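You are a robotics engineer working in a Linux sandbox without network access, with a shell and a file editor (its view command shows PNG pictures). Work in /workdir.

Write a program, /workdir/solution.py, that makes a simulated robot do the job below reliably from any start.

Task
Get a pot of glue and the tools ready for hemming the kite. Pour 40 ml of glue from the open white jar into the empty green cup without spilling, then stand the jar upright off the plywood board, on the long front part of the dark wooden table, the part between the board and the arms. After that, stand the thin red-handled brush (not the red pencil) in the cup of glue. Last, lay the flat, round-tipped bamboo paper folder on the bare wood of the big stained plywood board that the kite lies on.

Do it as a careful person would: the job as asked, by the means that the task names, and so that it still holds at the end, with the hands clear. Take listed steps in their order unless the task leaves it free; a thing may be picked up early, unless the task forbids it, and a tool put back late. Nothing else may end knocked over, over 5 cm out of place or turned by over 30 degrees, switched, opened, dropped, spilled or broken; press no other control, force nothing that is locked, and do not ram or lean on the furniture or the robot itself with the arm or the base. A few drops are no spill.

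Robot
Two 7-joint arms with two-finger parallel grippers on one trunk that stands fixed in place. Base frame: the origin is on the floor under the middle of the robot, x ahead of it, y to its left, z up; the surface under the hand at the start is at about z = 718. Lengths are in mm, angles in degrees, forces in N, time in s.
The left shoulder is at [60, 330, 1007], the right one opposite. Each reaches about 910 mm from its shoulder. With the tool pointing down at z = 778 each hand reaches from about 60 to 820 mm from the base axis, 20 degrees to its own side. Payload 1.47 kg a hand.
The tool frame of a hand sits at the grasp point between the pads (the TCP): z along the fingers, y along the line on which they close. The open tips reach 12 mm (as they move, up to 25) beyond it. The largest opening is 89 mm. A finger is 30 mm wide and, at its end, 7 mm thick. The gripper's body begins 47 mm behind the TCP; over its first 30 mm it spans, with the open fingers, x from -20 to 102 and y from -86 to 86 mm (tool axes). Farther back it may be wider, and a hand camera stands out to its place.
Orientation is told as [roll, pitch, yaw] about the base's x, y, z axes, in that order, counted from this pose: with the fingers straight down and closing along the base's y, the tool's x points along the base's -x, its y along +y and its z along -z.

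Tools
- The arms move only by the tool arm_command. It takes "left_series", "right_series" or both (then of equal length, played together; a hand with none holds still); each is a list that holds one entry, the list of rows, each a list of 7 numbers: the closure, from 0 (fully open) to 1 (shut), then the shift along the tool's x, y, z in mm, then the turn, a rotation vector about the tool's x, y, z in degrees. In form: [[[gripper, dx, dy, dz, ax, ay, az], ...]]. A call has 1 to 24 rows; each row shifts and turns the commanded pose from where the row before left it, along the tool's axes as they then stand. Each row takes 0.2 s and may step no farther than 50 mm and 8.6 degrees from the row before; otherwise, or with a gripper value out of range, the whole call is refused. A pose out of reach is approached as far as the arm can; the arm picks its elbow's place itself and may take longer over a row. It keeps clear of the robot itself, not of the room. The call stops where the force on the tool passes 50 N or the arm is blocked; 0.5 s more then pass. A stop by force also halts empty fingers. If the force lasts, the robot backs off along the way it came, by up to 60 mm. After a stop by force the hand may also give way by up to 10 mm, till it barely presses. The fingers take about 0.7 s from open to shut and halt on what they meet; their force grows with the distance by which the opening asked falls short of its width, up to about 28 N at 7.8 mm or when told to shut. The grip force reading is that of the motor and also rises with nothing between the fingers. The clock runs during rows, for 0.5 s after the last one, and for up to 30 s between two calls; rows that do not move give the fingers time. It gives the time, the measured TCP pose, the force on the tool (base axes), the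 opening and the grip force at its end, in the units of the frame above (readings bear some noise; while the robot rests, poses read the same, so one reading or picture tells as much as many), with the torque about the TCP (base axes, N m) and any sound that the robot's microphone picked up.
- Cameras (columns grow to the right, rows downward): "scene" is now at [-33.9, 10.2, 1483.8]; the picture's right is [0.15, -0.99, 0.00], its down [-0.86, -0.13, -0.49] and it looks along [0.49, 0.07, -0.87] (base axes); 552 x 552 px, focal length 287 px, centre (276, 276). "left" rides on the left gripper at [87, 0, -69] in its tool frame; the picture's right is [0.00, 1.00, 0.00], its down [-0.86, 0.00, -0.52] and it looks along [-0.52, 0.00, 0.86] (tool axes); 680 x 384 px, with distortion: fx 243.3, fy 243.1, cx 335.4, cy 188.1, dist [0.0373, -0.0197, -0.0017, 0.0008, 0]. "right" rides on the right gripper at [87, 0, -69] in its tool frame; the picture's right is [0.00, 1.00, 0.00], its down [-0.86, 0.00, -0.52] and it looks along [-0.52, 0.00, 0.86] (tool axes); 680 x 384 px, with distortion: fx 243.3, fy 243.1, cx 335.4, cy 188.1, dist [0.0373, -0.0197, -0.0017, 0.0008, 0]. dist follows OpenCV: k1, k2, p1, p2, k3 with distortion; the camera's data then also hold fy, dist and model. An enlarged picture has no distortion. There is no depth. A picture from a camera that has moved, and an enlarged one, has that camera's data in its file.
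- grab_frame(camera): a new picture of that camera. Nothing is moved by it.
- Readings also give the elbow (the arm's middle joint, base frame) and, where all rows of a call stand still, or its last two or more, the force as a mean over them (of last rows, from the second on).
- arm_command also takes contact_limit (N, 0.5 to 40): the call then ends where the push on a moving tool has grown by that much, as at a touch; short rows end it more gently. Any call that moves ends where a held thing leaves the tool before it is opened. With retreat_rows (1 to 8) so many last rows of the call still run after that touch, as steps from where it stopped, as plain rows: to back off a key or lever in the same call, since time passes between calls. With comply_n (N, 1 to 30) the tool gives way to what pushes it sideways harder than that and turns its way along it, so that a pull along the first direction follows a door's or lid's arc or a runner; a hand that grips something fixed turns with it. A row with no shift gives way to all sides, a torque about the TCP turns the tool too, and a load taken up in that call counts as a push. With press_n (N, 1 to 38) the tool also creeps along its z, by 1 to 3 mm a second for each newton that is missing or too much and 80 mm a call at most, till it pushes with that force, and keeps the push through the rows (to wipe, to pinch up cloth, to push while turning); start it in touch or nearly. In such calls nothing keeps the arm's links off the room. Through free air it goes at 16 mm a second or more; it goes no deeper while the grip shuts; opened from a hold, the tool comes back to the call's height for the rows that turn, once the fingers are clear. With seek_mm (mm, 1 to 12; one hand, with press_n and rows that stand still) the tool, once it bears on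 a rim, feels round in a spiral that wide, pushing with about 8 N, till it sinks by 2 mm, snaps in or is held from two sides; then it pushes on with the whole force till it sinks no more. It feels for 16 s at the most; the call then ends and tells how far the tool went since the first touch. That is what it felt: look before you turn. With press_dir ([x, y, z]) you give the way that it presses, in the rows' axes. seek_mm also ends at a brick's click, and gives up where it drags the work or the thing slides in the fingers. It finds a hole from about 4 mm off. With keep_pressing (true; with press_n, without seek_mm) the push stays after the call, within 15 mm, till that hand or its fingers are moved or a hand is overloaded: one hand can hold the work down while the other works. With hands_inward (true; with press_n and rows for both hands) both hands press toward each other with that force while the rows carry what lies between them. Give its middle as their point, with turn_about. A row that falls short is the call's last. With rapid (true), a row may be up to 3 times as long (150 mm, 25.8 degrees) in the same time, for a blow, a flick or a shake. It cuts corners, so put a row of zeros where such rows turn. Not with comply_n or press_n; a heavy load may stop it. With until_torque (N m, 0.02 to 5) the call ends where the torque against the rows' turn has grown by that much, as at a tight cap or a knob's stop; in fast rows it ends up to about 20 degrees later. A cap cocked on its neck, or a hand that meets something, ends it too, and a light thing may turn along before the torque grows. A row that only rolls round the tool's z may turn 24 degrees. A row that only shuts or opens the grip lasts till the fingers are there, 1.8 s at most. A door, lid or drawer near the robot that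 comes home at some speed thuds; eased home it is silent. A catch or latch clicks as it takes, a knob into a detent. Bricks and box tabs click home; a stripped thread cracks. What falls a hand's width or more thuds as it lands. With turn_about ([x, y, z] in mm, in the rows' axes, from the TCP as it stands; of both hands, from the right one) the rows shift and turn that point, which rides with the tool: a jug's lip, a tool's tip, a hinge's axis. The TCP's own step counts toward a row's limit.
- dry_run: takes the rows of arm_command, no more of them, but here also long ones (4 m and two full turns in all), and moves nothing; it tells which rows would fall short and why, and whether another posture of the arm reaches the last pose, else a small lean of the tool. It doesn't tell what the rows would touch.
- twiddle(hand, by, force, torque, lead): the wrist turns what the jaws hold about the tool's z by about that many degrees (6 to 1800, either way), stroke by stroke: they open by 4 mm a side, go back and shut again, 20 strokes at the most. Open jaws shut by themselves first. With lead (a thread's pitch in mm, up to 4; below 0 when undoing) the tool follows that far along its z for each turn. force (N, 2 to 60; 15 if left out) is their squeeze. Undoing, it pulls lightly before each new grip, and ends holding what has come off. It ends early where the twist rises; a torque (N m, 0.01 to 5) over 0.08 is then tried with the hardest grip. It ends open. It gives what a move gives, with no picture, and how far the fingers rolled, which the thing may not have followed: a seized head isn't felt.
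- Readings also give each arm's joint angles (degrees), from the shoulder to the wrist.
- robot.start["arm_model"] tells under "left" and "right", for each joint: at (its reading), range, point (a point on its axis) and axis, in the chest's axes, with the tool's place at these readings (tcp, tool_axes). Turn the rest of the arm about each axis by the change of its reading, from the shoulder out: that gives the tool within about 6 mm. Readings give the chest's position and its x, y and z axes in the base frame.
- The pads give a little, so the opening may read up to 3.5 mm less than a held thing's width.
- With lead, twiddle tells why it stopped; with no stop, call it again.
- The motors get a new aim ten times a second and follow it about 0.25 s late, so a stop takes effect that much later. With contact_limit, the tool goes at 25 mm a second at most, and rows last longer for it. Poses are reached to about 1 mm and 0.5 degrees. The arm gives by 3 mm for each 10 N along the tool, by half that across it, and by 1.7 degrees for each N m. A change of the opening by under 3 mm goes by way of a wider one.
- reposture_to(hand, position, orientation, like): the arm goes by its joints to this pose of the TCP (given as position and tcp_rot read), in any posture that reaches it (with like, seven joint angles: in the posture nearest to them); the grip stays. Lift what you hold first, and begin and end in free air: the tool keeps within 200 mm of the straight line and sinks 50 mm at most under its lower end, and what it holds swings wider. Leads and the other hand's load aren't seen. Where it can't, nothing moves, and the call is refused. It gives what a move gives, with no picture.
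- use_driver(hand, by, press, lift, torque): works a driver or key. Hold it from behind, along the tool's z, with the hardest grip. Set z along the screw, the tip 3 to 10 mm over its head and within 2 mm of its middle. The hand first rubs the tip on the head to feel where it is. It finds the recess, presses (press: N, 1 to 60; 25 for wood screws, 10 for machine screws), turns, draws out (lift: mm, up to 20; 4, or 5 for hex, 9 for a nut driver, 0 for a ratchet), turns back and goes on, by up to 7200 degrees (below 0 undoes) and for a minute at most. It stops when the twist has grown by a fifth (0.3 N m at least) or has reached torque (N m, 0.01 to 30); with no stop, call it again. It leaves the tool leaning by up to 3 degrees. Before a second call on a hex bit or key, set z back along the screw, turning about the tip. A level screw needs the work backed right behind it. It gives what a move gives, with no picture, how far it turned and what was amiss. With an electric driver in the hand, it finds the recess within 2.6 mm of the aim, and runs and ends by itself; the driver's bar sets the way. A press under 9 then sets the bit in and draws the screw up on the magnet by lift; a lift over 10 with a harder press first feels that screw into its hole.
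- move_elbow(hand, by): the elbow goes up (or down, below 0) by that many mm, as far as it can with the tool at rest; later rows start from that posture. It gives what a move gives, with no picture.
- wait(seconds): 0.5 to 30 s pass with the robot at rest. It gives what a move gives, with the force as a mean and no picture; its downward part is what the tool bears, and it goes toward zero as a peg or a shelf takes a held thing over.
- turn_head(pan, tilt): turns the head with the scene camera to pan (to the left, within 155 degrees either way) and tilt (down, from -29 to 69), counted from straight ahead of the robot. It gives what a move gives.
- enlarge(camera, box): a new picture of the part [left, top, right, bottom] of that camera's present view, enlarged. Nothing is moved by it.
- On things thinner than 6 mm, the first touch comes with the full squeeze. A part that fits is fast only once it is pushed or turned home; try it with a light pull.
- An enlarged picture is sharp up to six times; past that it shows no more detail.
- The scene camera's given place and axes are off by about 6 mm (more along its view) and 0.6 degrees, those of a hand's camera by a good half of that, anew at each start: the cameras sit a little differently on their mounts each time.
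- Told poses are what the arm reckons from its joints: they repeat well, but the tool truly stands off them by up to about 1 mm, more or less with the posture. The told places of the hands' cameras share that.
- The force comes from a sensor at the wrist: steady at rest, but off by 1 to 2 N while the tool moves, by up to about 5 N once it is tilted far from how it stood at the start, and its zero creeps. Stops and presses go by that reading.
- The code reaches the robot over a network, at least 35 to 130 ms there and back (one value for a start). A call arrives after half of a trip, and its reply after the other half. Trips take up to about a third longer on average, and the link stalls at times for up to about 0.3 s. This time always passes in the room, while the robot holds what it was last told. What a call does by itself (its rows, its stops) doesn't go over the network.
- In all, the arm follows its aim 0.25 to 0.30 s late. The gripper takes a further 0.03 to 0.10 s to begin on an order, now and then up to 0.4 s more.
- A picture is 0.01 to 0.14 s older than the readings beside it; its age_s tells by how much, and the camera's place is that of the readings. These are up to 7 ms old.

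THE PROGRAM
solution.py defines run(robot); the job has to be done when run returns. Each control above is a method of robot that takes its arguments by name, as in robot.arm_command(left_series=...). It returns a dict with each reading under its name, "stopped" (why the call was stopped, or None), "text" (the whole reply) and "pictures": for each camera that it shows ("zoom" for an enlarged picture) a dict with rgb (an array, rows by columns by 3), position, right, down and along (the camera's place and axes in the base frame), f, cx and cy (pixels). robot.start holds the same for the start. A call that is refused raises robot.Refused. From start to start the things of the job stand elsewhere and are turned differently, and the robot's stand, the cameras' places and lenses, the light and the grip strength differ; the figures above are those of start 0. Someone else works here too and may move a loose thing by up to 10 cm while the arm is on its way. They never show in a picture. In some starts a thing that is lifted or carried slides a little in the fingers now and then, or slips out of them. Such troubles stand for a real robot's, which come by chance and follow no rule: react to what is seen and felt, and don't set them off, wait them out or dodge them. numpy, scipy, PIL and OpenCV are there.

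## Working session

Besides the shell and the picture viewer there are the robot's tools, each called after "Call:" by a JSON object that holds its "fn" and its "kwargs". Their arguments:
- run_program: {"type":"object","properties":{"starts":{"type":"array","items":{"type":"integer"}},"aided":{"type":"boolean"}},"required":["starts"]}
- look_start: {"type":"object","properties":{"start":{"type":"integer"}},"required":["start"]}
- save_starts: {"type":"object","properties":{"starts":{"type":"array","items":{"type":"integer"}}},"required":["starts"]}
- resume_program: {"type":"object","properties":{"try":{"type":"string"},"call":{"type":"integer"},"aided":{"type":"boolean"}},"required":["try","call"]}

Start 0 reads:
time: 0.0
left_position: [358.7, 157.3, 1132.0]
left_tcp_rot: [0.0, 0.0, 0.0]
left_contact_force: [0.0, 0.0, 0.0]
left_torque: [0.0, 0.0, 0.0]
left_gripper_width: 88.9
left_finger_force: 0.0
left_joint angles: [60.4, -26.7, -21.9, 113.0, -9.7, 92.0, -139.6]
left_elbow: [33.0, 415.8, 1291.1]
right_position: [352.8, -170.7, 1106.7]
right_tcp_rot: [0.0, -0.1, 0.0]
right_contact_force: [0.0, 0.0, 0.0]
right_torque: [0.0, 0.0, 0.0]
right_gripper_width: 88.9
right_finger_force: 0.0
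right_joint angles: [62.0, -31.0, -23.8, 119.7, -12.0, 89.0, -138.5]
right_elbow: [26.9, -436.9, 1283.1]
chest position: [0.0, -0.0, 1007.0]
chest axes: [[1.0, 0.0, 0.0], [0.0, 1.0, 0.0], [0.0, 0.0, 1.0]]
head pan, tilt: [8.5, 60.6]
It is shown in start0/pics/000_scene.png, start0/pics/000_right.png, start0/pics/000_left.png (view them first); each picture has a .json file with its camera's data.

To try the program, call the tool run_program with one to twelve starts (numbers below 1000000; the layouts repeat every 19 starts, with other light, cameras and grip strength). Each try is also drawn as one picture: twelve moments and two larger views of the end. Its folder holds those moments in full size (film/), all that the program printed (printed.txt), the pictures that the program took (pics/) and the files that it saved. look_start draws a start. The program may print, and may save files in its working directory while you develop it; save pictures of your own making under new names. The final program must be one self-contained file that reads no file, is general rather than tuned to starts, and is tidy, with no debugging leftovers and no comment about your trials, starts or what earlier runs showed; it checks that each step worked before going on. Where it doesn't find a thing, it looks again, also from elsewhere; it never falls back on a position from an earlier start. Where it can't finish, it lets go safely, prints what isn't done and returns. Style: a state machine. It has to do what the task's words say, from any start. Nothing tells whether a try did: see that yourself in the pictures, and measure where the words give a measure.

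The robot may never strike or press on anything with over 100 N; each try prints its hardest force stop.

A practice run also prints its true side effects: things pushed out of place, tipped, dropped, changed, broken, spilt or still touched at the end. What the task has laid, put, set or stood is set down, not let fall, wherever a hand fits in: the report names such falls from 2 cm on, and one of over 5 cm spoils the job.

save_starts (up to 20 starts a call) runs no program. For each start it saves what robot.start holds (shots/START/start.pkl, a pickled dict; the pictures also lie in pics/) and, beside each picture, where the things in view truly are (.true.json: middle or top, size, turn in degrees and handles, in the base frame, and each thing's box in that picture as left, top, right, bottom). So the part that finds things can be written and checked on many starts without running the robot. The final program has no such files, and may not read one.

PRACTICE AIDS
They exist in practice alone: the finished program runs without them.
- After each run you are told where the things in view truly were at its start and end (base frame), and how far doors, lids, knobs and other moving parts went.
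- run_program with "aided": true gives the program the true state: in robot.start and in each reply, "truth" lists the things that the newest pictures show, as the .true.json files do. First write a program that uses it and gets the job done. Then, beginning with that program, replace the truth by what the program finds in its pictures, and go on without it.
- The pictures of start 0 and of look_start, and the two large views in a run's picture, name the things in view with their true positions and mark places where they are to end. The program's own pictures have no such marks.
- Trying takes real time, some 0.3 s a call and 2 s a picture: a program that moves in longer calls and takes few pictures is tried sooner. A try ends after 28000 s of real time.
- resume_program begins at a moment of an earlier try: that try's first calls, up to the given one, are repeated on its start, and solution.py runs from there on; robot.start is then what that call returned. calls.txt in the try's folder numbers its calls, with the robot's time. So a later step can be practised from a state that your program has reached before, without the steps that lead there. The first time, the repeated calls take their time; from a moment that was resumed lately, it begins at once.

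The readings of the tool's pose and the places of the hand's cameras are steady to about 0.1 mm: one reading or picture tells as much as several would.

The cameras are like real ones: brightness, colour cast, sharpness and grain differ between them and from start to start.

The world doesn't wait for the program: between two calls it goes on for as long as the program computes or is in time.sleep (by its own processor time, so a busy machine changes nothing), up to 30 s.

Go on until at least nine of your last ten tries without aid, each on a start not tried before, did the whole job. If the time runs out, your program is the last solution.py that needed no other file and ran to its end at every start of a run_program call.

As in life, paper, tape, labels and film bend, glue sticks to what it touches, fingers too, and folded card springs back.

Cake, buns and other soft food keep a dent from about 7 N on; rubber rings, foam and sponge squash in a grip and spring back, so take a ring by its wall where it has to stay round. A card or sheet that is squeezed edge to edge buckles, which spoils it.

```bash
cd /workdir; ls -laR . | head -50; for f in start0/pics/*.json; do echo $f; cat $f; echo; done; nproc; free -g; python3 -c "import cv2, numpy, scipy, sys; print(cv2.__version__, numpy.__version__, scipy.__version__, sys.version)"
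```

```text
.:
total 16
drwxr-xr-x  4 agent agent 4096 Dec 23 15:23 .
drwxr-xr-x 22 root  root  4096 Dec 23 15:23 ..
drwxr-xr-x  2 agent agent 4096 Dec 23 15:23 pics
drwxr-xr-x  3 agent agent 4096 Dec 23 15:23 start0

./pics:
total 8
drwxr-xr-x 2 agent agent 4096 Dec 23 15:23 .
drwxr-xr-x 4 agent agent 4096 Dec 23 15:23 ..

./start0:
total 12
drwxr-xr-x 3 agent agent 4096 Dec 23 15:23 .
drwxr-xr-x 4 agent agent 4096 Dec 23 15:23 ..
drwxr-xr-x 2 agent agent 4096 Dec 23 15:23 pics

./start0/pics:
total 1120
drwxr-xr-x 2 agent agent   4096 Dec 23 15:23 .
drwxr-xr-x 3 agent agent   4096 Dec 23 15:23 ..
-rw-r--r-- 1 agent agent    272 Jan  1  1970 000_left.json
-rw-r--r-- 1 agent agent 332835 Jan  1  1970 000_left.png
-rw-r--r-- 1 agent agent    273 Jan  1  1970 000_right.json
-rw-r--r-- 1 agent agent 337812 Jan  1  1970 000_right.png
-rw-r--r-- 1 agent agent    194 Jan  1  1970 000_scene.json
-rw-r--r-- 1 agent agent 449259 Jan  1  1970 000_scene.png
start0/pics/000_left.json
{"position": [273.5, 156.5, 1201.5], "right": [0.0001, 1.0, 0.0007], "down": [0.8555, -0.0005, 0.5178], "along": [0.5178, 0.0006, -0.8555], "f": 243.3, "cx": 335.4, "cy": 188.1, "fy": 243.1, "dist": [0.0373, -0.0197, -0.0017, 0.0008, 0], "model": "radial", "age_s": 0.024}
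start0/pics/000_right.json
{"position": [266.5, -170.9, 1177.3], "right": [0.0004, 1.0, 0.0016], "down": [0.8549, -0.0012, 0.5188], "along": [0.5188, 0.0012, -0.8549], "f": 243.3, "cx": 335.4, "cy": 188.1, "fy": 243.1, "dist": [0.0373, -0.0197, -0.0017, 0.0008, 0], "model": "radial", "age_s": 0.021}
start0/pics/000_scene.json
{"position": [-33.9, 10.2, 1483.8], "right": [0.1476, -0.989, 0.0], "down": [-0.8618, -0.1286, -0.4907], "along": [0.4854, 0.0724, -0.8713], "f": 287.0, "cx": 276.0, "cy": 276.0, "age_s": 0.035}
2
               total        used        free      shared  buff/cache   available
Mem:               3           0           3           0           0           3
Swap:              0           0           0
4.12.0 2.3.5 1.16.1 3.13.15 (main, Aug  5 2026, 12:25:43) [GCC 15.3.0]
```

View /workdir/start0/pics/000_scene.png

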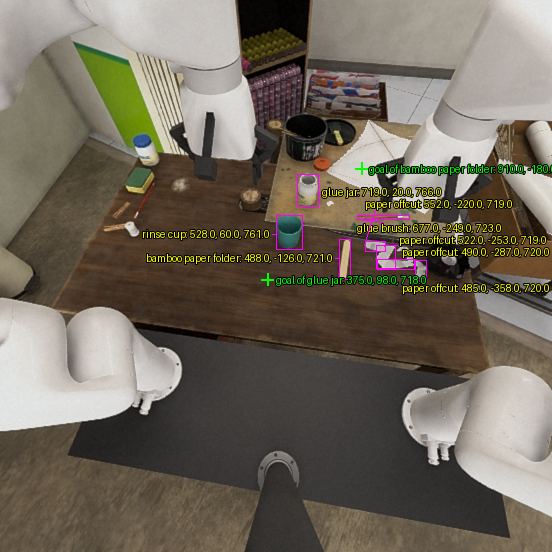

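View /workdir/start0/pics/000_right.png

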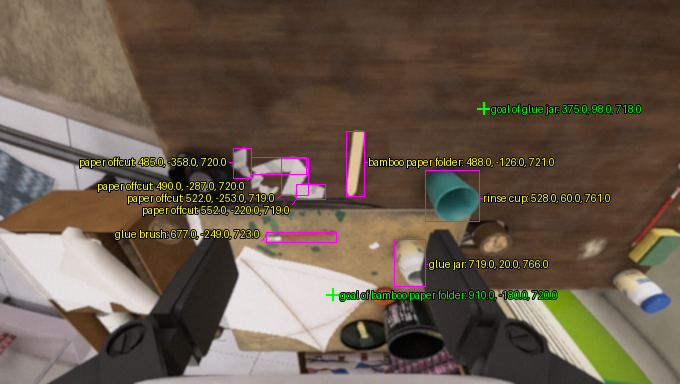

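View /workdir/start0/pics/000_left.png

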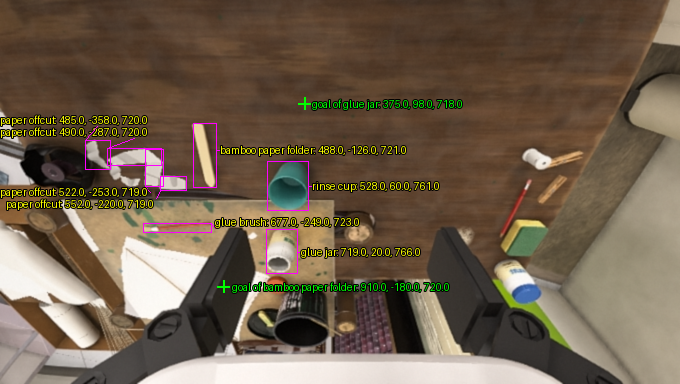

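Call:
{"fn": "save_starts", "kwargs": {"starts": [0,1,2,3,4,5,6,7,8,9,10,11,12,13,14,15,16,17,18]}}

```text
shots/0: start.pkl, pics/000_scene.true.json, pics/000_right.true.json, pics/000_left.true.json
shots/1: start.pkl, pics/000_scene.true.json, pics/000_right.true.json, pics/000_left.true.json
shots/2: start.pkl, pics/000_scene.true.json, pics/000_right.true.json, pics/000_left.true.json
shots/3: start.pkl, pics/000_scene.true.json, pics/000_right.true.json, pics/000_left.true.json
shots/4: start.pkl, pics/000_scene.true.json, pics/000_right.true.json, pics/000_left.true.json
shots/5: start.pkl, pics/000_scene.true.json, pics/000_right.true.json, pics/000_left.true.json
shots/6: start.pkl, pics/000_scene.true.json, pics/000_right.true.json, pics/000_left.true.json
shots/7: start.pkl, pics/000_scene.true.json, pics/000_right.true.json, pics/000_left.true.json
shots/8: start.pkl, pics/000_scene.true.json, pics/000_right.true.json, pics/000_left.true.json
shots/9: start.pkl, pics/000_scene.true.json, pics/000_right.true.json, pics/000_left.true.json
shots/10: start.pkl, pics/000_scene.true.json, pics/000_right.true.json, pics/000_left.true.json
shots/11: start.pkl, pics/000_scene.true.json, pics/000_right.true.json, pics/000_left.true.json
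shots/12: start.pkl, pics/000_scene.true.json, pics/000_right.true.json, pics/000_left.true.json
shots/13: start.pkl, pics/000_scene.true.json, pics/000_right.true.json, pics/000_left.true.json
shots/14: start.pkl, pics/000_scene.true.json, pics/000_right.true.json, pics/000_left.true.json
shots/15: start.pkl, pics/000_scene.true.json, pics/000_right.true.json, pics/000_left.true.json
shots/16: start.pkl, pics/000_scene.true.json, pics/000_right.true.json, pics/000_left.true.json
shots/17: start.pkl, pics/000_scene.true.json, pics/000_right.true.json, pics/000_left.true.json
shots/18: start.pkl, pics/000_scene.true.json, pics/000_right.true.json, pics/000_left.true.json
```

```bash
cd /workdir; ls -R shots/0; cat shots/0/pics/000_scene.true.json; echo; python3 -c "
import pickle, pprint
s=pickle.load(open('shots/0/start.pkl','rb'))
for k,v in s.items():
    if k=='pictures':
        for c,p in v.items():
            print(c, {kk:(vv if kk!='rgb' else vv.shape) for kk,vv in p.items()})
    else:
        print(k, ':'); pprint.pprint(v, width=200)
"
```

```text
shots/0:
pics
start.pkl

shots/0/pics:
000_left.json
000_left.png
000_left.true.json
000_right.json
000_right.png
000_right.true.json
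000_scene.json
000_scene.png
000_scene.true.json
{"time_s": 0.0, "things": [{"name": "glue jar", "centre": [719.0, 20.0, 766.0], "size": [68.0, 67.0, 92.0], "yaw": 116.0, "tilt": 0, "foot_top_z": [720.0, 812.0], "box": [297, 174, 318, 206]}, {"name": "rinse cup", "centre": [528.0, 60.0, 761.0], "size": [78.0, 76.0, 85.0], "yaw": 35.0, "tilt": 0, "foot_top_z": [718.0, 803.0], "box": [276, 215, 302, 249]}, {"name": "bench front leaf", "top": [375.0, 98.0, 718.0], "size": [1190.0, 360.0], "yaw": -90.0}, {"name": "glue brush", "centre": [677.0, -249.0, 723.0], "size": [173.0, 13.0, 7.0], "yaw": -84.0, "tilt": 0, "foot_top_z": [720.0, 727.0], "box": [357, 215, 409, 219]}, {"name": "bamboo paper folder", "centre": [488.0, -126.0, 721.0], "size": [149.0, 22.0, 7.0], "yaw": -5.0, "tilt": 0, "foot_top_z": [718.0, 725.0], "box": [339, 239, 350, 279]}, {"name": "plywood work board", "top": [910.0, -180.0, 720.0], "size": [640.0, 600.0], "yaw": -90.0}, {"name": "paper offcut", "centre": [490.0, -287.0, 720.0], "corners": [[507.0, -330.0, 718.0], [499.0, -226.0, 718.0], [468.0, -248.0, 718.0], [495.0, -342.0, 718.0]], "top_z": 725.0, "own_corners": [[468.0, -248.0, 718.0], [478.0, -300.0, 722.0], [507.0, -330.0, 718.0], [499.0, -226.0, 718.0]], "lies_open": 1.0, "box": [377, 259, 414, 269]}, {"name": "paper offcut", "centre": [522.0, -253.0, 719.0], "corners": [[560.0, -258.0, 718.0], [500.0, -223.0, 718.0], [469.0, -245.0, 718.0], [558.0, -286.0, 718.0]], "top_z": 721.0, "own_corners": [[500.0, -223.0, 718.0], [469.0, -245.0, 718.0], [558.0, -286.0, 718.0], [555.0, -253.0, 718.0]], "lies_open": 1.0, "box": [376, 245, 395, 268]}, {"name": "paper offcut", "centre": [552.0, -220.0, 719.0], "corners": [[567.0, -255.0, 718.0], [568.0, -195.0, 718.0], [547.0, -189.0, 718.0], [535.0, -244.0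, 719.0]], "top_z": 723.0, "own_corners": [[532.0, -207.0, 723.0], [535.0, -244.0, 719.0], [567.0, -255.0, 718.0], [568.0, -195.0, 718.0]], "lies_open": 1.0, "box": [365, 241, 385, 251]}, {"name": "paper offcut", "centre": [485.0, -358.0, 720.0], "corners": [[511.0, -360.0, 718.0], [518.0, -345.0, 718.0], [449.0, -344.0, 718.0], [460.0, -370.0, 718.0]], "top_z": 724.0, "own_corners": [[449.0, -344.0, 718.0], [460.0, -370.0, 718.0], [494.0, -373.0, 721.0], [518.0, -345.0, 718.0]], "lies_open": 1.0, "box": [415, 260, 426, 278]}]}
stopped :
None
text :
('time: 0.0\n'
 'left_position: [358.7, 157.3, 1132.0]\n'
 'left_tcp_rot: [0.0, 0.0, 0.0]\n'
 'left_contact_force: [0.0, 0.0, 0.0]\n'
 'left_torque: [0.0, 0.0, 0.0]\n'
 'left_gripper_width: 88.9\n'
 'left_finger_force: 0.0\n'
 'left_joint angles: [60.4, -26.7, -21.9, 113.0, -9.7, 92.0, -139.6]\n'
 'left_elbow: [33.0, 415.8, 1291.1]\n'
 'right_position: [352.8, -170.7, 1106.7]\n'
 'right_tcp_rot: [0.0, -0.1, 0.0]\n'
 'right_contact_force: [0.0, 0.0, 0.0]\n'
 'right_torque: [0.0, 0.0, 0.0]\n'
 'right_gripper_width: 88.9\n'
 'right_finger_force: 0.0\n'
 'right_joint angles: [62.0, -31.0, -23.8, 119.7, -12.0, 89.0, -138.5]\n'
 'right_elbow: [26.9, -436.9, 1283.1]\n'
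 'chest position: [0.0, -0.0, 1007.0]\n'
 'chest axes: [[1.0, 0.0, 0.0], [0.0, 1.0, 0.0], [0.0, 0.0, 1.0]]\n'
 'head pan, tilt: [8.5, 60.6]')
time :
0.0
left_position :
[358.7, 157.3, 1132.0]
left_tcp_rot :
[0.0, 0.0, 0.0]
left_contact_force :
[0.0, 0.0, 0.0]
left_torque :
[0.0, 0.0, 0.0]
left_gripper_width :
88.9
left_finger_force :
0.0
left_joint angles :
[60.4, -26.7, -21.9, 113.0, -9.7, 92.0, -139.6]
left_elbow :
[33.0, 415.8, 1291.1]
right_position :
[352.8, -170.7, 1106.7]
right_tcp_rot :
[0.0, -0.1, 0.0]
right_contact_force :
[0.0, 0.0, 0.0]
right_torque :
[0.0, 0.0, 0.0]
right_gripper_width :
88.9
right_finger_force :
0.0
right_joint angles :
[62.0, -31.0, -23.8, 119.7, -12.0, 89.0, -138.5]
right_elbow :
[26.9, -436.9, 1283.1]
chest position :
[0.0, -0.0, 1007.0]
chest axes :
[[1.0, 0.0, 0.0], [0.0, 1.0, 0.0], [0.0, 0.0, 1.0]]
head pan, tilt :
[8.5, 60.6]
scene {'position': array([ -33.9,   10.2, 1483.8]), 'right': array([ 0.1476, -0.989 ,  0.    ]), 'down': array([-0.8618, -0.1286, -0.4907]), 'along': array([ 0.4854,  0.0724, -0.8713]), 'f': 287.0, 'cx': 276.0, 'cy': 276.0, 'age_s': 0.035, 'rgb': (552, 552, 3)}
right {'position': array([ 266.5, -170.9, 1177.3]), 'right': array([4.0e-04, 1.0e+00, 1.6e-03]), 'down': array([ 0.8549, -0.0012,  0.5188]), 'along': array([ 0.5188,  0.0012, -0.8549]), 'f': 243.3, 'cx': 335.4, 'cy': 188.1, 'fy': 243.1, 'dist': array([ 0.0373, -0.0197, -0.0017,  0.0008,  0.    ]), 'model': 'radial', 'age_s': 0.021, 'rgb': (384, 680, 3)}
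left {'position': array([ 273.5,  156.5, 1201.5]), 'right': array([1.e-04, 1.e+00, 7.e-04]), 'down': array([ 8.555e-01, -5.000e-04,  5.178e-01]), 'along': array([ 5.178e-01,  6.000e-04, -8.555e-01]), 'f': 243.3, 'cx': 335.4, 'cy': 188.1, 'fy': 243.1, 'dist': array([ 0.0373, -0.0197, -0.0017,  0.0008,  0.    ]), 'model': 'radial', 'age_s': 0.024, 'rgb': (384, 680, 3)}
arm_model :
{'left': {'at': [60.41, -26.74, -21.88, 113.04, -9.67, 91.96, -139.65],
          'axis': [[0.0, 0.0, -1.0], [0.8696, 0.4938, 0.0], [0.2222, -0.3913, -0.8931], [0.6426, 0.7477, -0.1677], [-0.7618, 0.6469, -0.0346], [0.6473, 0.7622, 0.0001], [-0.0004, 0.0003, 1.0]],
          'point': [[60.0, 330.0, 0.0], [60.0, 330.0, 0.0], [-5.1, 444.6, 261.7], [33.4, 416.5, 283.6], [300.7, 206.5, 371.8], [300.7, 206.5, 371.8], [358.7, 157.3, 274.8]],
          'range': [[-175.0, 175.0], [-116.0, 118.0], [-175.0, 175.0], [-3.0, 181.0], [-175.0, 175.0], [-95.0, 178.0], [-175.0, 175.0]],
          'slides': [False, False, False, False, False, False, False],
          'tcp': [358.7, 157.3, 125.0],
          'tool_axes': [[-1.0, -0.0002, -0.0004], [-0.0002, 1.0, -0.0003], [0.0004, -0.0003, -1.0]]},
 'right': {'at': [61.99, -30.97, -23.79, 119.7, -12.02, 88.98, -138.53],
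           'axis': [[0.0, 0.0, 1.0], [-0.8829, 0.4696, 0.0], [-0.2416, -0.4543, 0.8575], [-0.6454, 0.7351, 0.2076], [0.7491, 0.6622, -0.0159], [-0.6623, 0.7492, -0.0007], [0.0018, 0.0007, -1.0]],
           'point': [[60.0, -330.0, 0.0], [60.0, -330.0, 0.0], [-10.8, -463.1, 251.2], [27.2, -436.7, 276.0], [295.4, -221.1, 346.3], [295.4, -221.1, 346.3], [352.5, -170.7, 249.4]],
           'range': [[-175.0, 175.0], [-116.0, 118.0], [-175.0, 175.0], [-3.0, 181.0], [-175.0, 175.0], [-95.0, 178.0], [-175.0, 175.0]],
           'slides': [False, False, False, False, False, False, False],
           'tcp': [352.8, -170.6, 99.6],
           'tool_axes': [[-1.0, -0.0002, -0.0018], [-0.0002, 1.0, 0.0007], [0.0018, 0.0007, -1.0]]}}
```

```bash
cd /workdir; python3 -c "
import json,pickle
for i in range(19):
    s=pickle.load(open(f'shots/{i}/start.pkl','rb'))
    print('---',i, s['left_position'], s['right_position'], s['head pan, tilt'], s['pictures']['scene']['position'], s['chest position'])
    th={}
    for c in ['scene','left','right']:
        for t in json.load(open(f'shots/{i}/pics/000_{c}.true.json'))['things']:
            if t['name']!='paper offcut': th.setdefault(t['name'],t)
    for n,t in th.items():
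        print('   ',n, t.get('centre',t.get('top')), t['size'], t['yaw'], t.get('tilt'), t.get('foot_top_z'))
"
python3 -c "
from PIL import Image
import numpy as np
for k in range(0,19,6):
    ims=[Image.open(f'/workdir/shots/{i}/pics/000_scene.png') for i in range(k,min(k+6,19))]
    W=Image.new('RGB',(552*3,552*2))
    for j,im in enumerate(ims): W.paste(im,((j%3)*552,(j//3)*552))
    W.save(f'/workdir/pics/m{k}.png')
"
```

```text
--- 0 [358.7, 157.3, 1132.0] [352.8, -170.7, 1106.7] [8.5, 60.6] [ -33.9   10.2 1483.8] [0.0, -0.0, 1007.0]
    glue jar [719.0, 20.0, 766.0] [68.0, 67.0, 92.0] 116.0 0 [720.0, 812.0]
    rinse cup [528.0, 60.0, 761.0] [78.0, 76.0, 85.0] 35.0 0 [718.0, 803.0]
    bench front leaf [375.0, 98.0, 718.0] [1190.0, 360.0] -90.0 None None
    glue brush [677.0, -249.0, 723.0] [173.0, 13.0, 7.0] -84.0 0 [720.0, 727.0]
    bamboo paper folder [488.0, -126.0, 721.0] [149.0, 22.0, 7.0] -5.0 0 [718.0, 725.0]
    plywood work board [910.0, -180.0, 720.0] [640.0, 600.0] -90.0 None None
--- 1 [390.1, 39.0, 1056.8] [377.2, -266.8, 1119.7] [1.1, 59.1] [-3.1400e+01  1.3000e+00  1.4855e+03] [-0.0, 0.1, 1006.8]
    glue jar [721.0, -94.0, 766.0] [68.0, 67.0, 92.0] -94.0 0 [720.0, 812.0]
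    rinse cup [510.0, -57.0, 761.0] [78.0, 76.0, 85.0] 20.0 0 [718.0, 803.0]
    bench front leaf [375.0, -3.0, 718.0] [1190.0, 360.0] -90.0 None None
    glue brush [627.0, -349.0, 723.0] [173.0, 13.0, 7.0] 93.0 0 [720.0, 727.0]
    bamboo paper folder [341.0, -164.0, 721.0] [149.0, 22.0, 7.0] -176.0 0 [718.0, 725.0]
    plywood work board [910.0, -280.0, 720.0] [640.0, 600.0] -90.0 None None
--- 2 [462.2, 26.7, 1119.5] [461.9, -409.1, 1050.2] [1.5, 53.7] [ -25.1    1.9 1492.5] [-0.1, -0.1, 1007.0]
    glue jar [728.0, -95.0, 766.0] [68.0, 67.0, 92.0] 167.0 0 [720.0, 812.0]
    rinse cup [564.0, -68.0, 761.0] [78.0, 76.0, 85.0] -145.0 0 [718.0, 803.0]
    bench front leaf [375.0, -2.0, 718.0] [1190.0, 360.0] -90.0 None None
    glue brush [694.0, -445.0, 723.0] [173.0, 13.0, 7.0] 90.0 0 [720.0, 727.0]
    bamboo paper folder [465.0, -119.0, 721.0] [149.0, 22.0, 7.0] -82.0 0 [718.0, 725.0]
    plywood work board [910.0, -280.0, 720.0] [640.0, 600.0] -90.0 None None
    line spool [505.0, -528.0, 738.0] [42.0, 42.0, 40.0] -70.0 0 [718.0, 758.0]Traceback (most recent call last):
  File "<string>", line 11, in <module>
    print('   ',n, t.get('centre',t.get('top')), t['size'], t['yaw'], t.get('tilt'), t.get('foot_top_z'))
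                                                 ~^^^^^^^^
KeyError: 'size'
```

View /workdir/pics/m0.png

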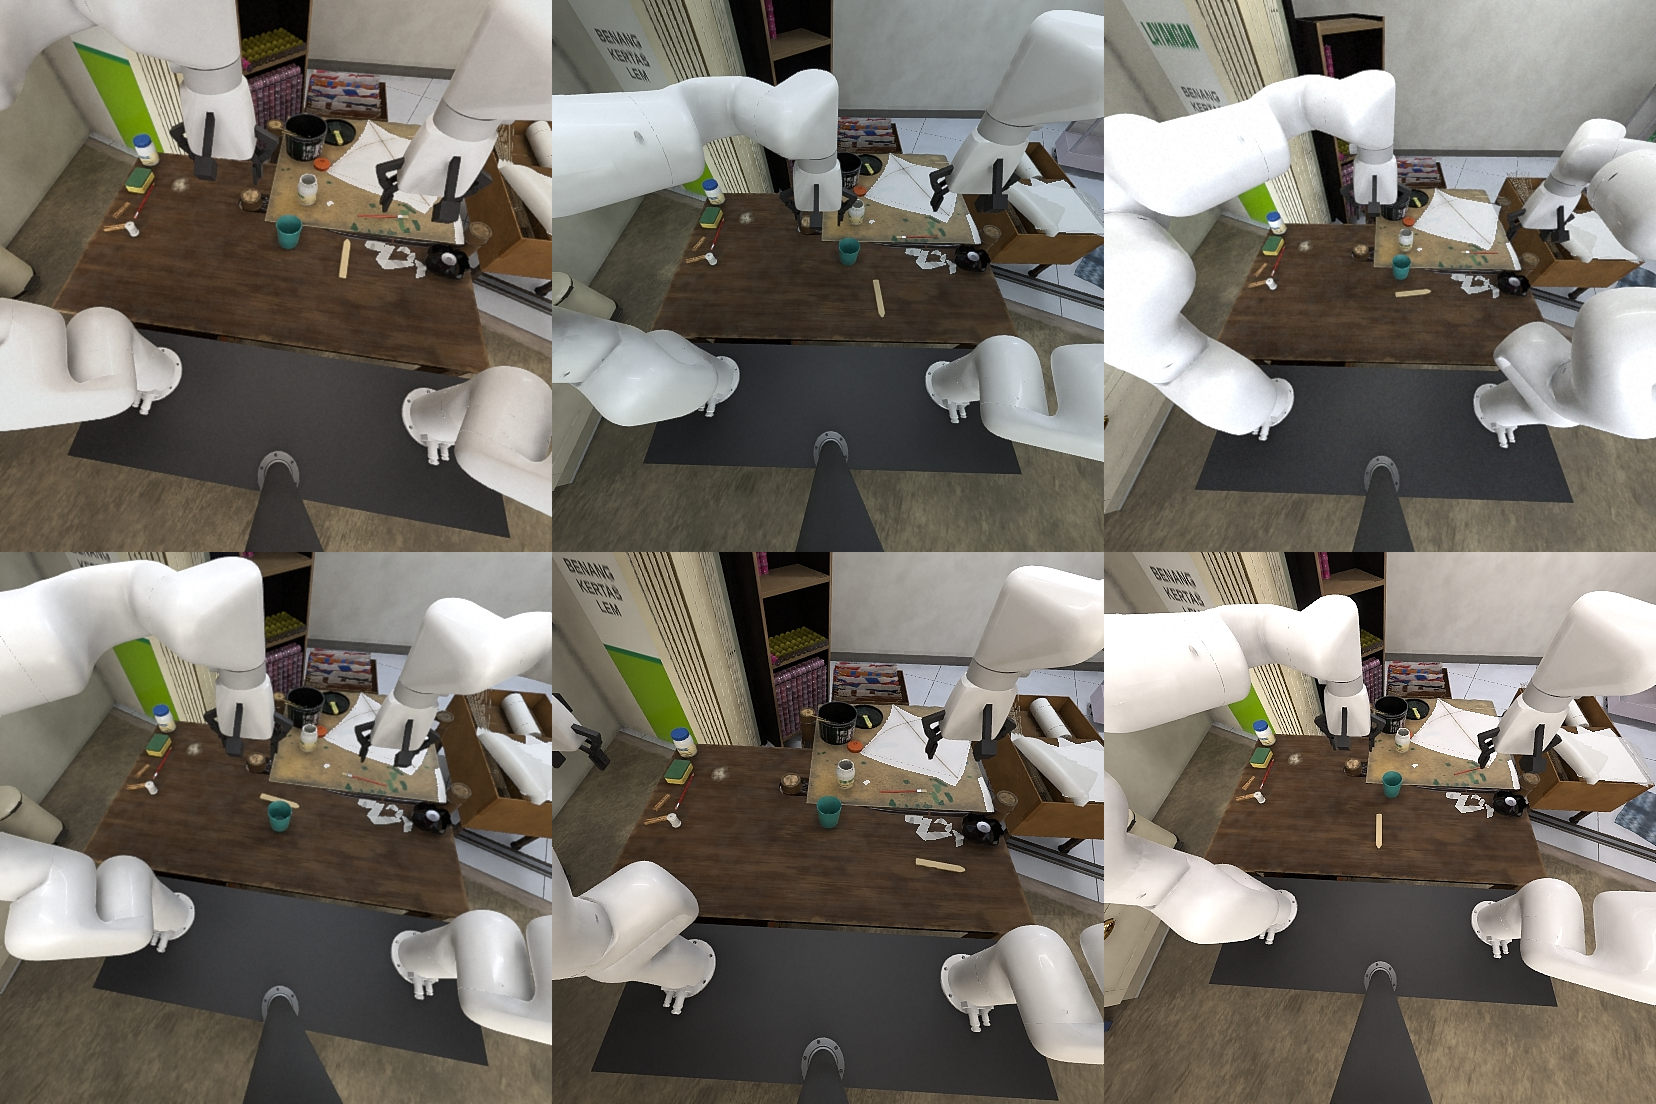

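```bash
cd /workdir; python3 -c "
import json,pickle
for i in range(19):
    s=pickle.load(open(f'shots/{i}/start.pkl','rb'))
    print('---',i, s['left_position'], s['left_tcp_rot'],s['right_position'], s['right_tcp_rot'], s['head pan, tilt'], 'f',s['pictures']['scene']['f'],s['pictures']['left']['f'])
    th={}
    for c in ['scene','left','right']:
        for t in json.load(open(f'shots/{i}/pics/000_{c}.true.json'))['things']:
            if t['name']!='paper offcut': th.setdefault(t['name'],t)
    for n,t in th.items():
        if 'size' in t: print('   ',n, t.get('centre',t.get('top')), t['yaw'], t['size'] if i==0 or n=='line spool' else '')
        else: print('   ',t)
"

```

```text
--- 0 [358.7, 157.3, 1132.0] [0.0, 0.0, 0.0] [352.8, -170.7, 1106.7] [0.0, -0.1, 0.0] [8.5, 60.6] f 287.0 243.3
    glue jar [719.0, 20.0, 766.0] 116.0 [68.0, 67.0, 92.0]
    rinse cup [528.0, 60.0, 761.0] 35.0 [78.0, 76.0, 85.0]
    bench front leaf [375.0, 98.0, 718.0] -90.0 [1190.0, 360.0]
    glue brush [677.0, -249.0, 723.0] -84.0 [173.0, 13.0, 7.0]
    bamboo paper folder [488.0, -126.0, 721.0] -5.0 [149.0, 22.0, 7.0]
    plywood work board [910.0, -180.0, 720.0] -90.0 [640.0, 600.0]
--- 1 [390.1, 39.0, 1056.8] [0.0, 0.0, 0.1] [377.2, -266.8, 1119.7] [0.1, -0.1, 0.0] [1.1, 59.1] f 234.9 243.3
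    glue jar [721.0, -94.0, 766.0] -94.0 
    rinse cup [510.0, -57.0, 761.0] 20.0 
    bench front leaf [375.0, -3.0, 718.0] -90.0 
    glue brush [627.0, -349.0, 723.0] 93.0 
    bamboo paper folder [341.0, -164.0, 721.0] -176.0 
    plywood work board [910.0, -280.0, 720.0] -90.0 
--- 2 [462.2, 26.7, 1119.5] [0.0, 0.0, 0.0] [461.9, -409.1, 1050.2] [-0.1, -0.1, 0.0] [1.5, 53.7] f 220.8 243.3
    glue jar [728.0, -95.0, 766.0] 167.0 
    rinse cup [564.0, -68.0, 761.0] -145.0 
    bench front leaf [375.0, -2.0, 718.0] -90.0 
    glue brush [694.0, -445.0, 723.0] 90.0 
    bamboo paper folder [465.0, -119.0, 721.0] -82.0 
    plywood work board [910.0, -280.0, 720.0] -90.0 
    line spool [505.0, -528.0, 738.0] -70.0 [42.0, 42.0, 40.0]
    {'name': 'small open bag', 'centre': [505.0, -528.0, 734.0], 'corners': [[550.0, -482.0, 755.0], [479.0, -475.0, 740.0], [452.0, -566.0, 746.0], [535.0, -588.0, 749.0]], 'top_z': 768.0, 'box': [393, 271, 427, 297]}
    {'name': 'paper strip', 'centre': [683.0, -600.0, 720.0], 'corners': [[763.0, -590.0, 720.0], [598.0, -582.0, 720.0], [601.0, -607.0, 720.0], [770.0, -611.0, 720.0]], 'top_z': 720.0, 'own_corners': [[598.0, -582.0, 720.0], [601.0, -607.0, 720.0], [770.0, -611.0, 720.0], [763.0, -590.0, 720.0]], 'lies_open': 1.0, 'box': [402, 242, 417, 270]}
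--- 3 [366.7, 137.4, 1099.6] [0.0, 0.0, 0.0] [434.1, -161.0, 1052.8] [0.0, 0.0, 0.0] [9.4, 60.1] f 257.1 243.3
    glue jar [808.0, 20.0, 766.0] 102.0 
    rinse cup [417.0, 80.0, 761.0] 58.0 
    bench front leaf [375.0, 97.0, 718.0] -90.0 
    glue brush [661.0, -213.0, 723.0] 78.0 
    bamboo paper folder [511.0, 93.0, 721.0] -101.0 
    plywood work board [910.0, -180.0, 720.0] -90.0 
    line spool [505.0, -428.0, 738.0] -70.0 [42.0, 42.0, 40.0]
    {'name': 'small open bag', 'centre': [505.0, -428.0, 734.0], 'corners': [[549.0, -382.0, 755.0], [479.0, -375.0, 740.0], [452.0, -466.0, 746.0], [534.0, -488.0, 749.0]], 'top_z': 768.0, 'box': [411, 250, 452, 283]}
    {'name': 'paper scrap', 'centre': [713.0, -67.0, 721.0], 'corners': [[724.0, -74.0, 720.0], [712.0, -53.0, 720.0], [700.0, -63.0, 720.0], [715.0, -80.0, 720.0]], 'top_z': 722.0, 'own_corners': [[700.0, -63.0, 720.0], [715.0, -80.0, 720.0], [724.0, -74.0, 720.0], [712.0, -53.0, 720.0]], 'lies_open': 1.0}
--- 4 [398.3, 545.0, 1071.3] [0.0, 0.0, 0.0] [439.4, -239.3, 1104.1] [0.0, 0.0, -0.1] [2.6, 56.0] f 281.4 243.3
    glue jar [703.0, -32.0, 766.0] 21.0 
    rinse cup [528.0, 18.0, 761.0] -101.0 
    bench front leaf [375.0, 47.0, 718.0] -90.0 
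    glue brush [673.0, -248.0, 723.0] -85.0 
    bamboo paper folder [378.0, -330.0, 721.0] -99.0 
    plywood work board [910.0, -230.0, 720.0] -90.0 
    thread spool [485.0, 520.0, 739.0] -90.0 
    clothes peg [495.0, 590.0, 723.0] -70.0 
    pencil [630.0, 540.0, 722.0] -2.0 
--- 5 [450.9, 102.7, 1054.1] [0.0, 0.0, -0.1] [376.6, -268.0, 1082.6] [0.4, 0.1, -0.2] [3.4, 61.0] f 222.9 243.3
    glue jar [817.0, -54.0, 766.0] -58.0 
    rinse cup [557.0, -12.0, 761.0] -158.0 
    bench front leaf [375.0, 47.0, 718.0] -90.0 
    glue brush [695.0, -368.0, 723.0] -69.0 
    bamboo paper folder [369.0, 30.0, 721.0] -177.0 
    plywood work board [910.0, -230.0, 720.0] -90.0 
    line spool [505.0, -478.0, 738.0] -70.0 [42.0, 42.0, 40.0]
    {'name': 'small open bag', 'centre': [505.0, -478.0, 734.0], 'corners': [[549.0, -432.0, 755.0], [479.0, -425.0, 740.0], [452.0, -516.0, 746.0], [534.0, -538.0, 749.0]], 'top_z': 768.0, 'box': [388, 238, 423, 265]}
--- 6 [319.3, 29.9, 1144.0] [0.0, 0.0, 0.0] [365.3, -284.0, 1119.0] [0.2, -0.1, 0.1] [-0.3, 47.6] f 248.9 243.3
    glue jar [817.0, -104.0, 766.0] -58.0 
    rinse cup [474.0, -81.0, 761.0] 92.0 
    bench front leaf [375.0, -3.0, 718.0] -90.0 
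    glue brush [678.0, -75.0, 723.0] -83.0 
    bamboo paper folder [322.0, -359.0, 721.0] -144.0 
    plywood work board [910.0, -280.0, 720.0] -90.0 
--- 7 [387.9, 53.4, 1065.1] [0.0, 0.0, 0.0] [385.5, -256.0, 1099.2] [0.0, 0.1, -0.1] [6.0, 61.7] f 257.0 243.3
    glue jar [794.0, -37.0, 766.0] 76.0 
    rinse cup [366.0, -5.0, 761.0] 159.0 
    bench front leaf [375.0, 47.0, 718.0] -90.0 
    glue brush [656.0, -344.0, 723.0] -40.0 
    bamboo paper folder [264.0, -219.0, 721.0] -37.0 
    plywood work board [910.0, -230.0, 720.0] -90.0 
    line spool [505.0, -478.0, 738.0] -70.0 [42.0, 42.0, 40.0]
    {'name': 'small open bag', 'centre': [505.0, -478.0, 734.0], 'corners': [[549.0, -432.0, 755.0], [479.0, -425.0, 740.0], [452.0, -516.0, 746.0], [534.0, -538.0, 749.0]], 'top_z': 768.0, 'box': [416, 237, 457, 270]}
--- 8 [383.3, 80.5, 1067.8] [0.0, 0.0, 0.0] [402.5, -228.3, 1039.2] [0.0, 0.0, -0.1] [5.7, 54.3] f 227.0 243.3
    glue jar [769.0, -28.0, 766.0] 46.0 
    rinse cup [501.0, -2.0, 761.0] -142.0 
    bench front leaf [375.0, 47.0, 718.0] -90.0 
    glue brush [659.0, -314.0, 723.0] 91.0 
    bamboo paper folder [441.0, -195.0, 721.0] -107.0 
    plywood work board [910.0, -230.0, 720.0] -90.0 
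    line spool [505.0, -478.0, 738.0] -70.0 [42.0, 42.0, 40.0]
    {'name': 'small open bag', 'centre': [505.0, -478.0, 734.0], 'corners': [[549.0, -432.0, 755.0], [479.0, -425.0, 740.0], [452.0, -516.0, 746.0], [534.0, -538.0, 749.0]], 'top_z': 768.0, 'box': [395, 273, 430, 301]}
--- 9 [378.8, 98.2, 1096.6] [0.0, 0.1, 0.0] [380.3, -263.7, 1092.0] [-0.1, -0.1, 0.0] [2.5, 50.1] f 277.9 243.3
    glue jar [786.0, 0.0, 766.0] 16.0 
    rinse cup [525.0, 17.0, 761.0] -53.0 
    bench front leaf [375.0, 47.0, 718.0] -90.0 
    glue brush [649.0, -291.0, 723.0] 124.0 
    bamboo paper folder [311.0, -230.0, 721.0] -170.0 
    plywood work board [910.0, -230.0, 720.0] -90.0 
    line spool [505.0, -478.0, 738.0] -70.0 [42.0, 42.0, 40.0]
    {'name': 'small open bag', 'centre': [505.0, -478.0, 734.0], 'corners': [[549.0, -432.0, 755.0], [479.0, -425.0, 740.0], [452.0, -516.0, 746.0], [534.0, -538.0, 749.0]], 'top_z': 768.0, 'box': [410, 291, 452, 324]}
--- 10 [382.2, 82.8, 1101.2] [-0.1, 0.1, -0.2] [369.6, -278.1, 1110.3] [0.1, -0.1, 0.2] [10.9, 64.1] f 214.5 243.3
    glue jar [614.0, 0.0, 766.0] -36.0 
    rinse cup [495.0, 20.0, 761.0] 168.0 
    bench front leaf [375.0, 97.0, 718.0] -90.0 
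    glue brush [668.0, -268.0, 723.0] -108.0 
    bamboo paper folder [347.0, -256.0, 721.0] -157.0 
    plywood work board [910.0, -180.0, 720.0] -90.0 
    line spool [505.0, -428.0, 738.0] -70.0 [42.0, 42.0, 40.0]
    {'name': 'small open bag', 'centre': [505.0, -428.0, 734.0], 'corners': [[549.0, -382.0, 755.0], [479.0, -375.0, 740.0], [452.0, -466.0, 746.0], [534.0, -488.0, 749.0]], 'top_z': 768.0, 'box': [393, 241, 429, 270]}
--- 11 [449.2, 111.7, 1046.2] [0.0, 0.0, 0.0] [353.9, -168.2, 1105.1] [0.1, 0.0, 0.0] [4.6, 58.2] f 257.1 243.3
    glue jar [756.0, -33.0, 766.0] -54.0 
    rinse cup [504.0, -15.0, 761.0] 158.0 
    bench front leaf [375.0, 48.0, 718.0] -90.0 
    glue brush [632.0, -151.0, 723.0] 68.0 
    bamboo paper folder [239.0, -169.0, 721.0] -40.0 
    plywood work board [910.0, -230.0, 720.0] -90.0 
--- 12 [384.9, 73.0, 1143.0] [0.1, -0.2, 0.0] [371.1, -276.5, 1090.0] [0.0, 0.0, 0.0] [6.1, 57.9] f 231.0 243.3
    glue jar [659.0, -72.0, 766.0] 4.0 
    rinse cup [546.0, -3.0, 761.0] 172.0 
    bench front leaf [375.0, 47.0, 718.0] -90.0 
    glue brush [645.0, -303.0, 723.0] 79.0 
    bamboo paper folder [438.0, -130.0, 721.0] 151.0 
    plywood work board [910.0, -230.0, 720.0] -90.0 
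    line spool [505.0, -478.0, 738.0] -70.0 [42.0, 42.0, 40.0]
    {'name': 'small open bag', 'centre': [505.0, -478.0, 734.0], 'corners': [[549.0, -432.0, 755.0], [479.0, -425.0, 740.0], [452.0, -516.0, 746.0], [534.0, -538.0, 749.0]], 'top_z': 768.0, 'box': [400, 259, 437, 288]}
--- 13 [450.5, 105.0, 1044.3] [0.1, -0.1, -0.3] [420.7, -311.3, 1060.5] [0.0, 0.0, -0.1] [2.7, 53.3] f 266.0 243.3
    glue jar [817.0, -54.0, 766.0] -58.0 
    rinse cup [519.0, -26.0, 761.0] 38.0 
    bench front leaf [375.0, 47.0, 718.0] -90.0 
    glue brush [636.0, -218.0, 723.0] -79.0 
    bamboo paper folder [344.0, -85.0, 721.0] 57.0 
    plywood work board [910.0, -230.0, 720.0] -90.0 
    line spool [505.0, -478.0, 738.0] -70.0 [42.0, 42.0, 40.0]
    {'name': 'small open bag', 'centre': [505.0, -478.0, 734.0], 'corners': [[549.0, -432.0, 755.0], [479.0, -425.0, 740.0], [452.0, -516.0, 746.0], [534.0, -538.0, 749.0]], 'top_z': 768.0, 'box': [407, 272, 448, 303]}
--- 14 [384.3, 77.0, 1066.4] [0.0, 0.0, 0.0] [363.8, -285.6, 1133.1] [-0.1, 0.1, 0.0] [4.7, 48.2] f 211.9 243.3
    glue jar [750.0, -33.0, 766.0] 152.0 
    rinse cup [325.0, -9.0, 761.0] 15.0 
    bench front leaf [375.0, 47.0, 718.0] -90.0 
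    glue brush [626.0, -157.0, 723.0] 81.0 
    bamboo paper folder [230.0, -267.0, 721.0] 78.0 
    plywood work board [910.0, -230.0, 720.0] -90.0 
--- 15 [369.2, 130.6, 1103.5] [0.0, 0.0, 0.0] [350.4, -174.1, 1136.2] [-0.1, 0.0, 0.1] [4.9, 49.2] f 221.8 243.3
    glue jar [817.0, -54.0, 766.0] -58.0 
    rinse cup [555.0, -23.0, 761.0] 66.0 
    bench front leaf [375.0, 47.0, 718.0] -90.0 
    glue brush [682.0, 33.0, 723.0] -80.0 
    bamboo paper folder [280.0, -97.0, 721.0] 22.0 
    plywood work board [910.0, -230.0, 720.0] -90.0 
--- 16 [418.3, 509.9, 1144.5] [0.2, -0.1, -0.1] [398.3, -288.4, 1143.8] [0.0, 0.0, 0.0] [1.1, 55.2] f 261.2 243.3
    glue jar [725.0, -66.0, 766.0] 5.0 
    rinse cup [330.0, -37.0, 761.0] -4.0 
    bench front leaf [375.0, -3.0, 718.0] -90.0 
    glue brush [718.0, -416.0, 724.0] 93.0 
    bamboo paper folder [334.0, -262.0, 721.0] -159.0 
    plywood work board [910.0, -280.0, 720.0] -90.0 
    thread spool [485.0, 470.0, 739.0] -90.0 
    clothes peg [495.0, 540.0, 723.0] -70.0 
--- 17 [367.7, 134.8, 1109.7] [0.0, 0.0, 0.0] [389.9, -248.6, 1098.8] [0.0, -0.1, -0.1] [2.3, 56.3] f 270.6 243.3
    glue jar [710.0, -26.0, 766.0] 178.0 
    rinse cup [492.0, 14.0, 761.0] 155.0 
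    bench front leaf [375.0, 47.0, 718.0] -90.0 
    glue brush [630.0, -94.0, 723.0] 103.0 
    bamboo paper folder [338.0, -138.0, 721.0] 117.0 
    plywood work board [910.0, -230.0, 720.0] -90.0 
    line spool [505.0, -478.0, 738.0] -70.0 [42.0, 42.0, 40.0]
    {'name': 'small open bag', 'centre': [505.0, -478.0, 734.0], 'corners': [[549.0, -432.0, 755.0], [479.0, -425.0, 740.0], [452.0, -516.0, 746.0], [534.0, -538.0, 749.0]], 'top_z': 768.0, 'box': [410, 253, 452, 285]}
--- 18 [363.3, 146.1, 1131.8] [0.0, 0.0, 0.0] [365.4, -140.4, 1129.8] [0.0, 0.0, 0.0] [9.9, 58.4] f 218.1 243.3
    glue jar [740.0, 35.0, 766.0] 17.0 
    rinse cup [369.0, 70.0, 761.0] 175.0 
    bench front leaf [375.0, 98.0, 718.0] -90.0 
    glue brush [657.0, 13.0, 723.0] 92.0 
    bamboo paper folder [494.0, -64.0, 721.0] 86.0 
    plywood work board [910.0, -180.0, 720.0] -90.0 
```

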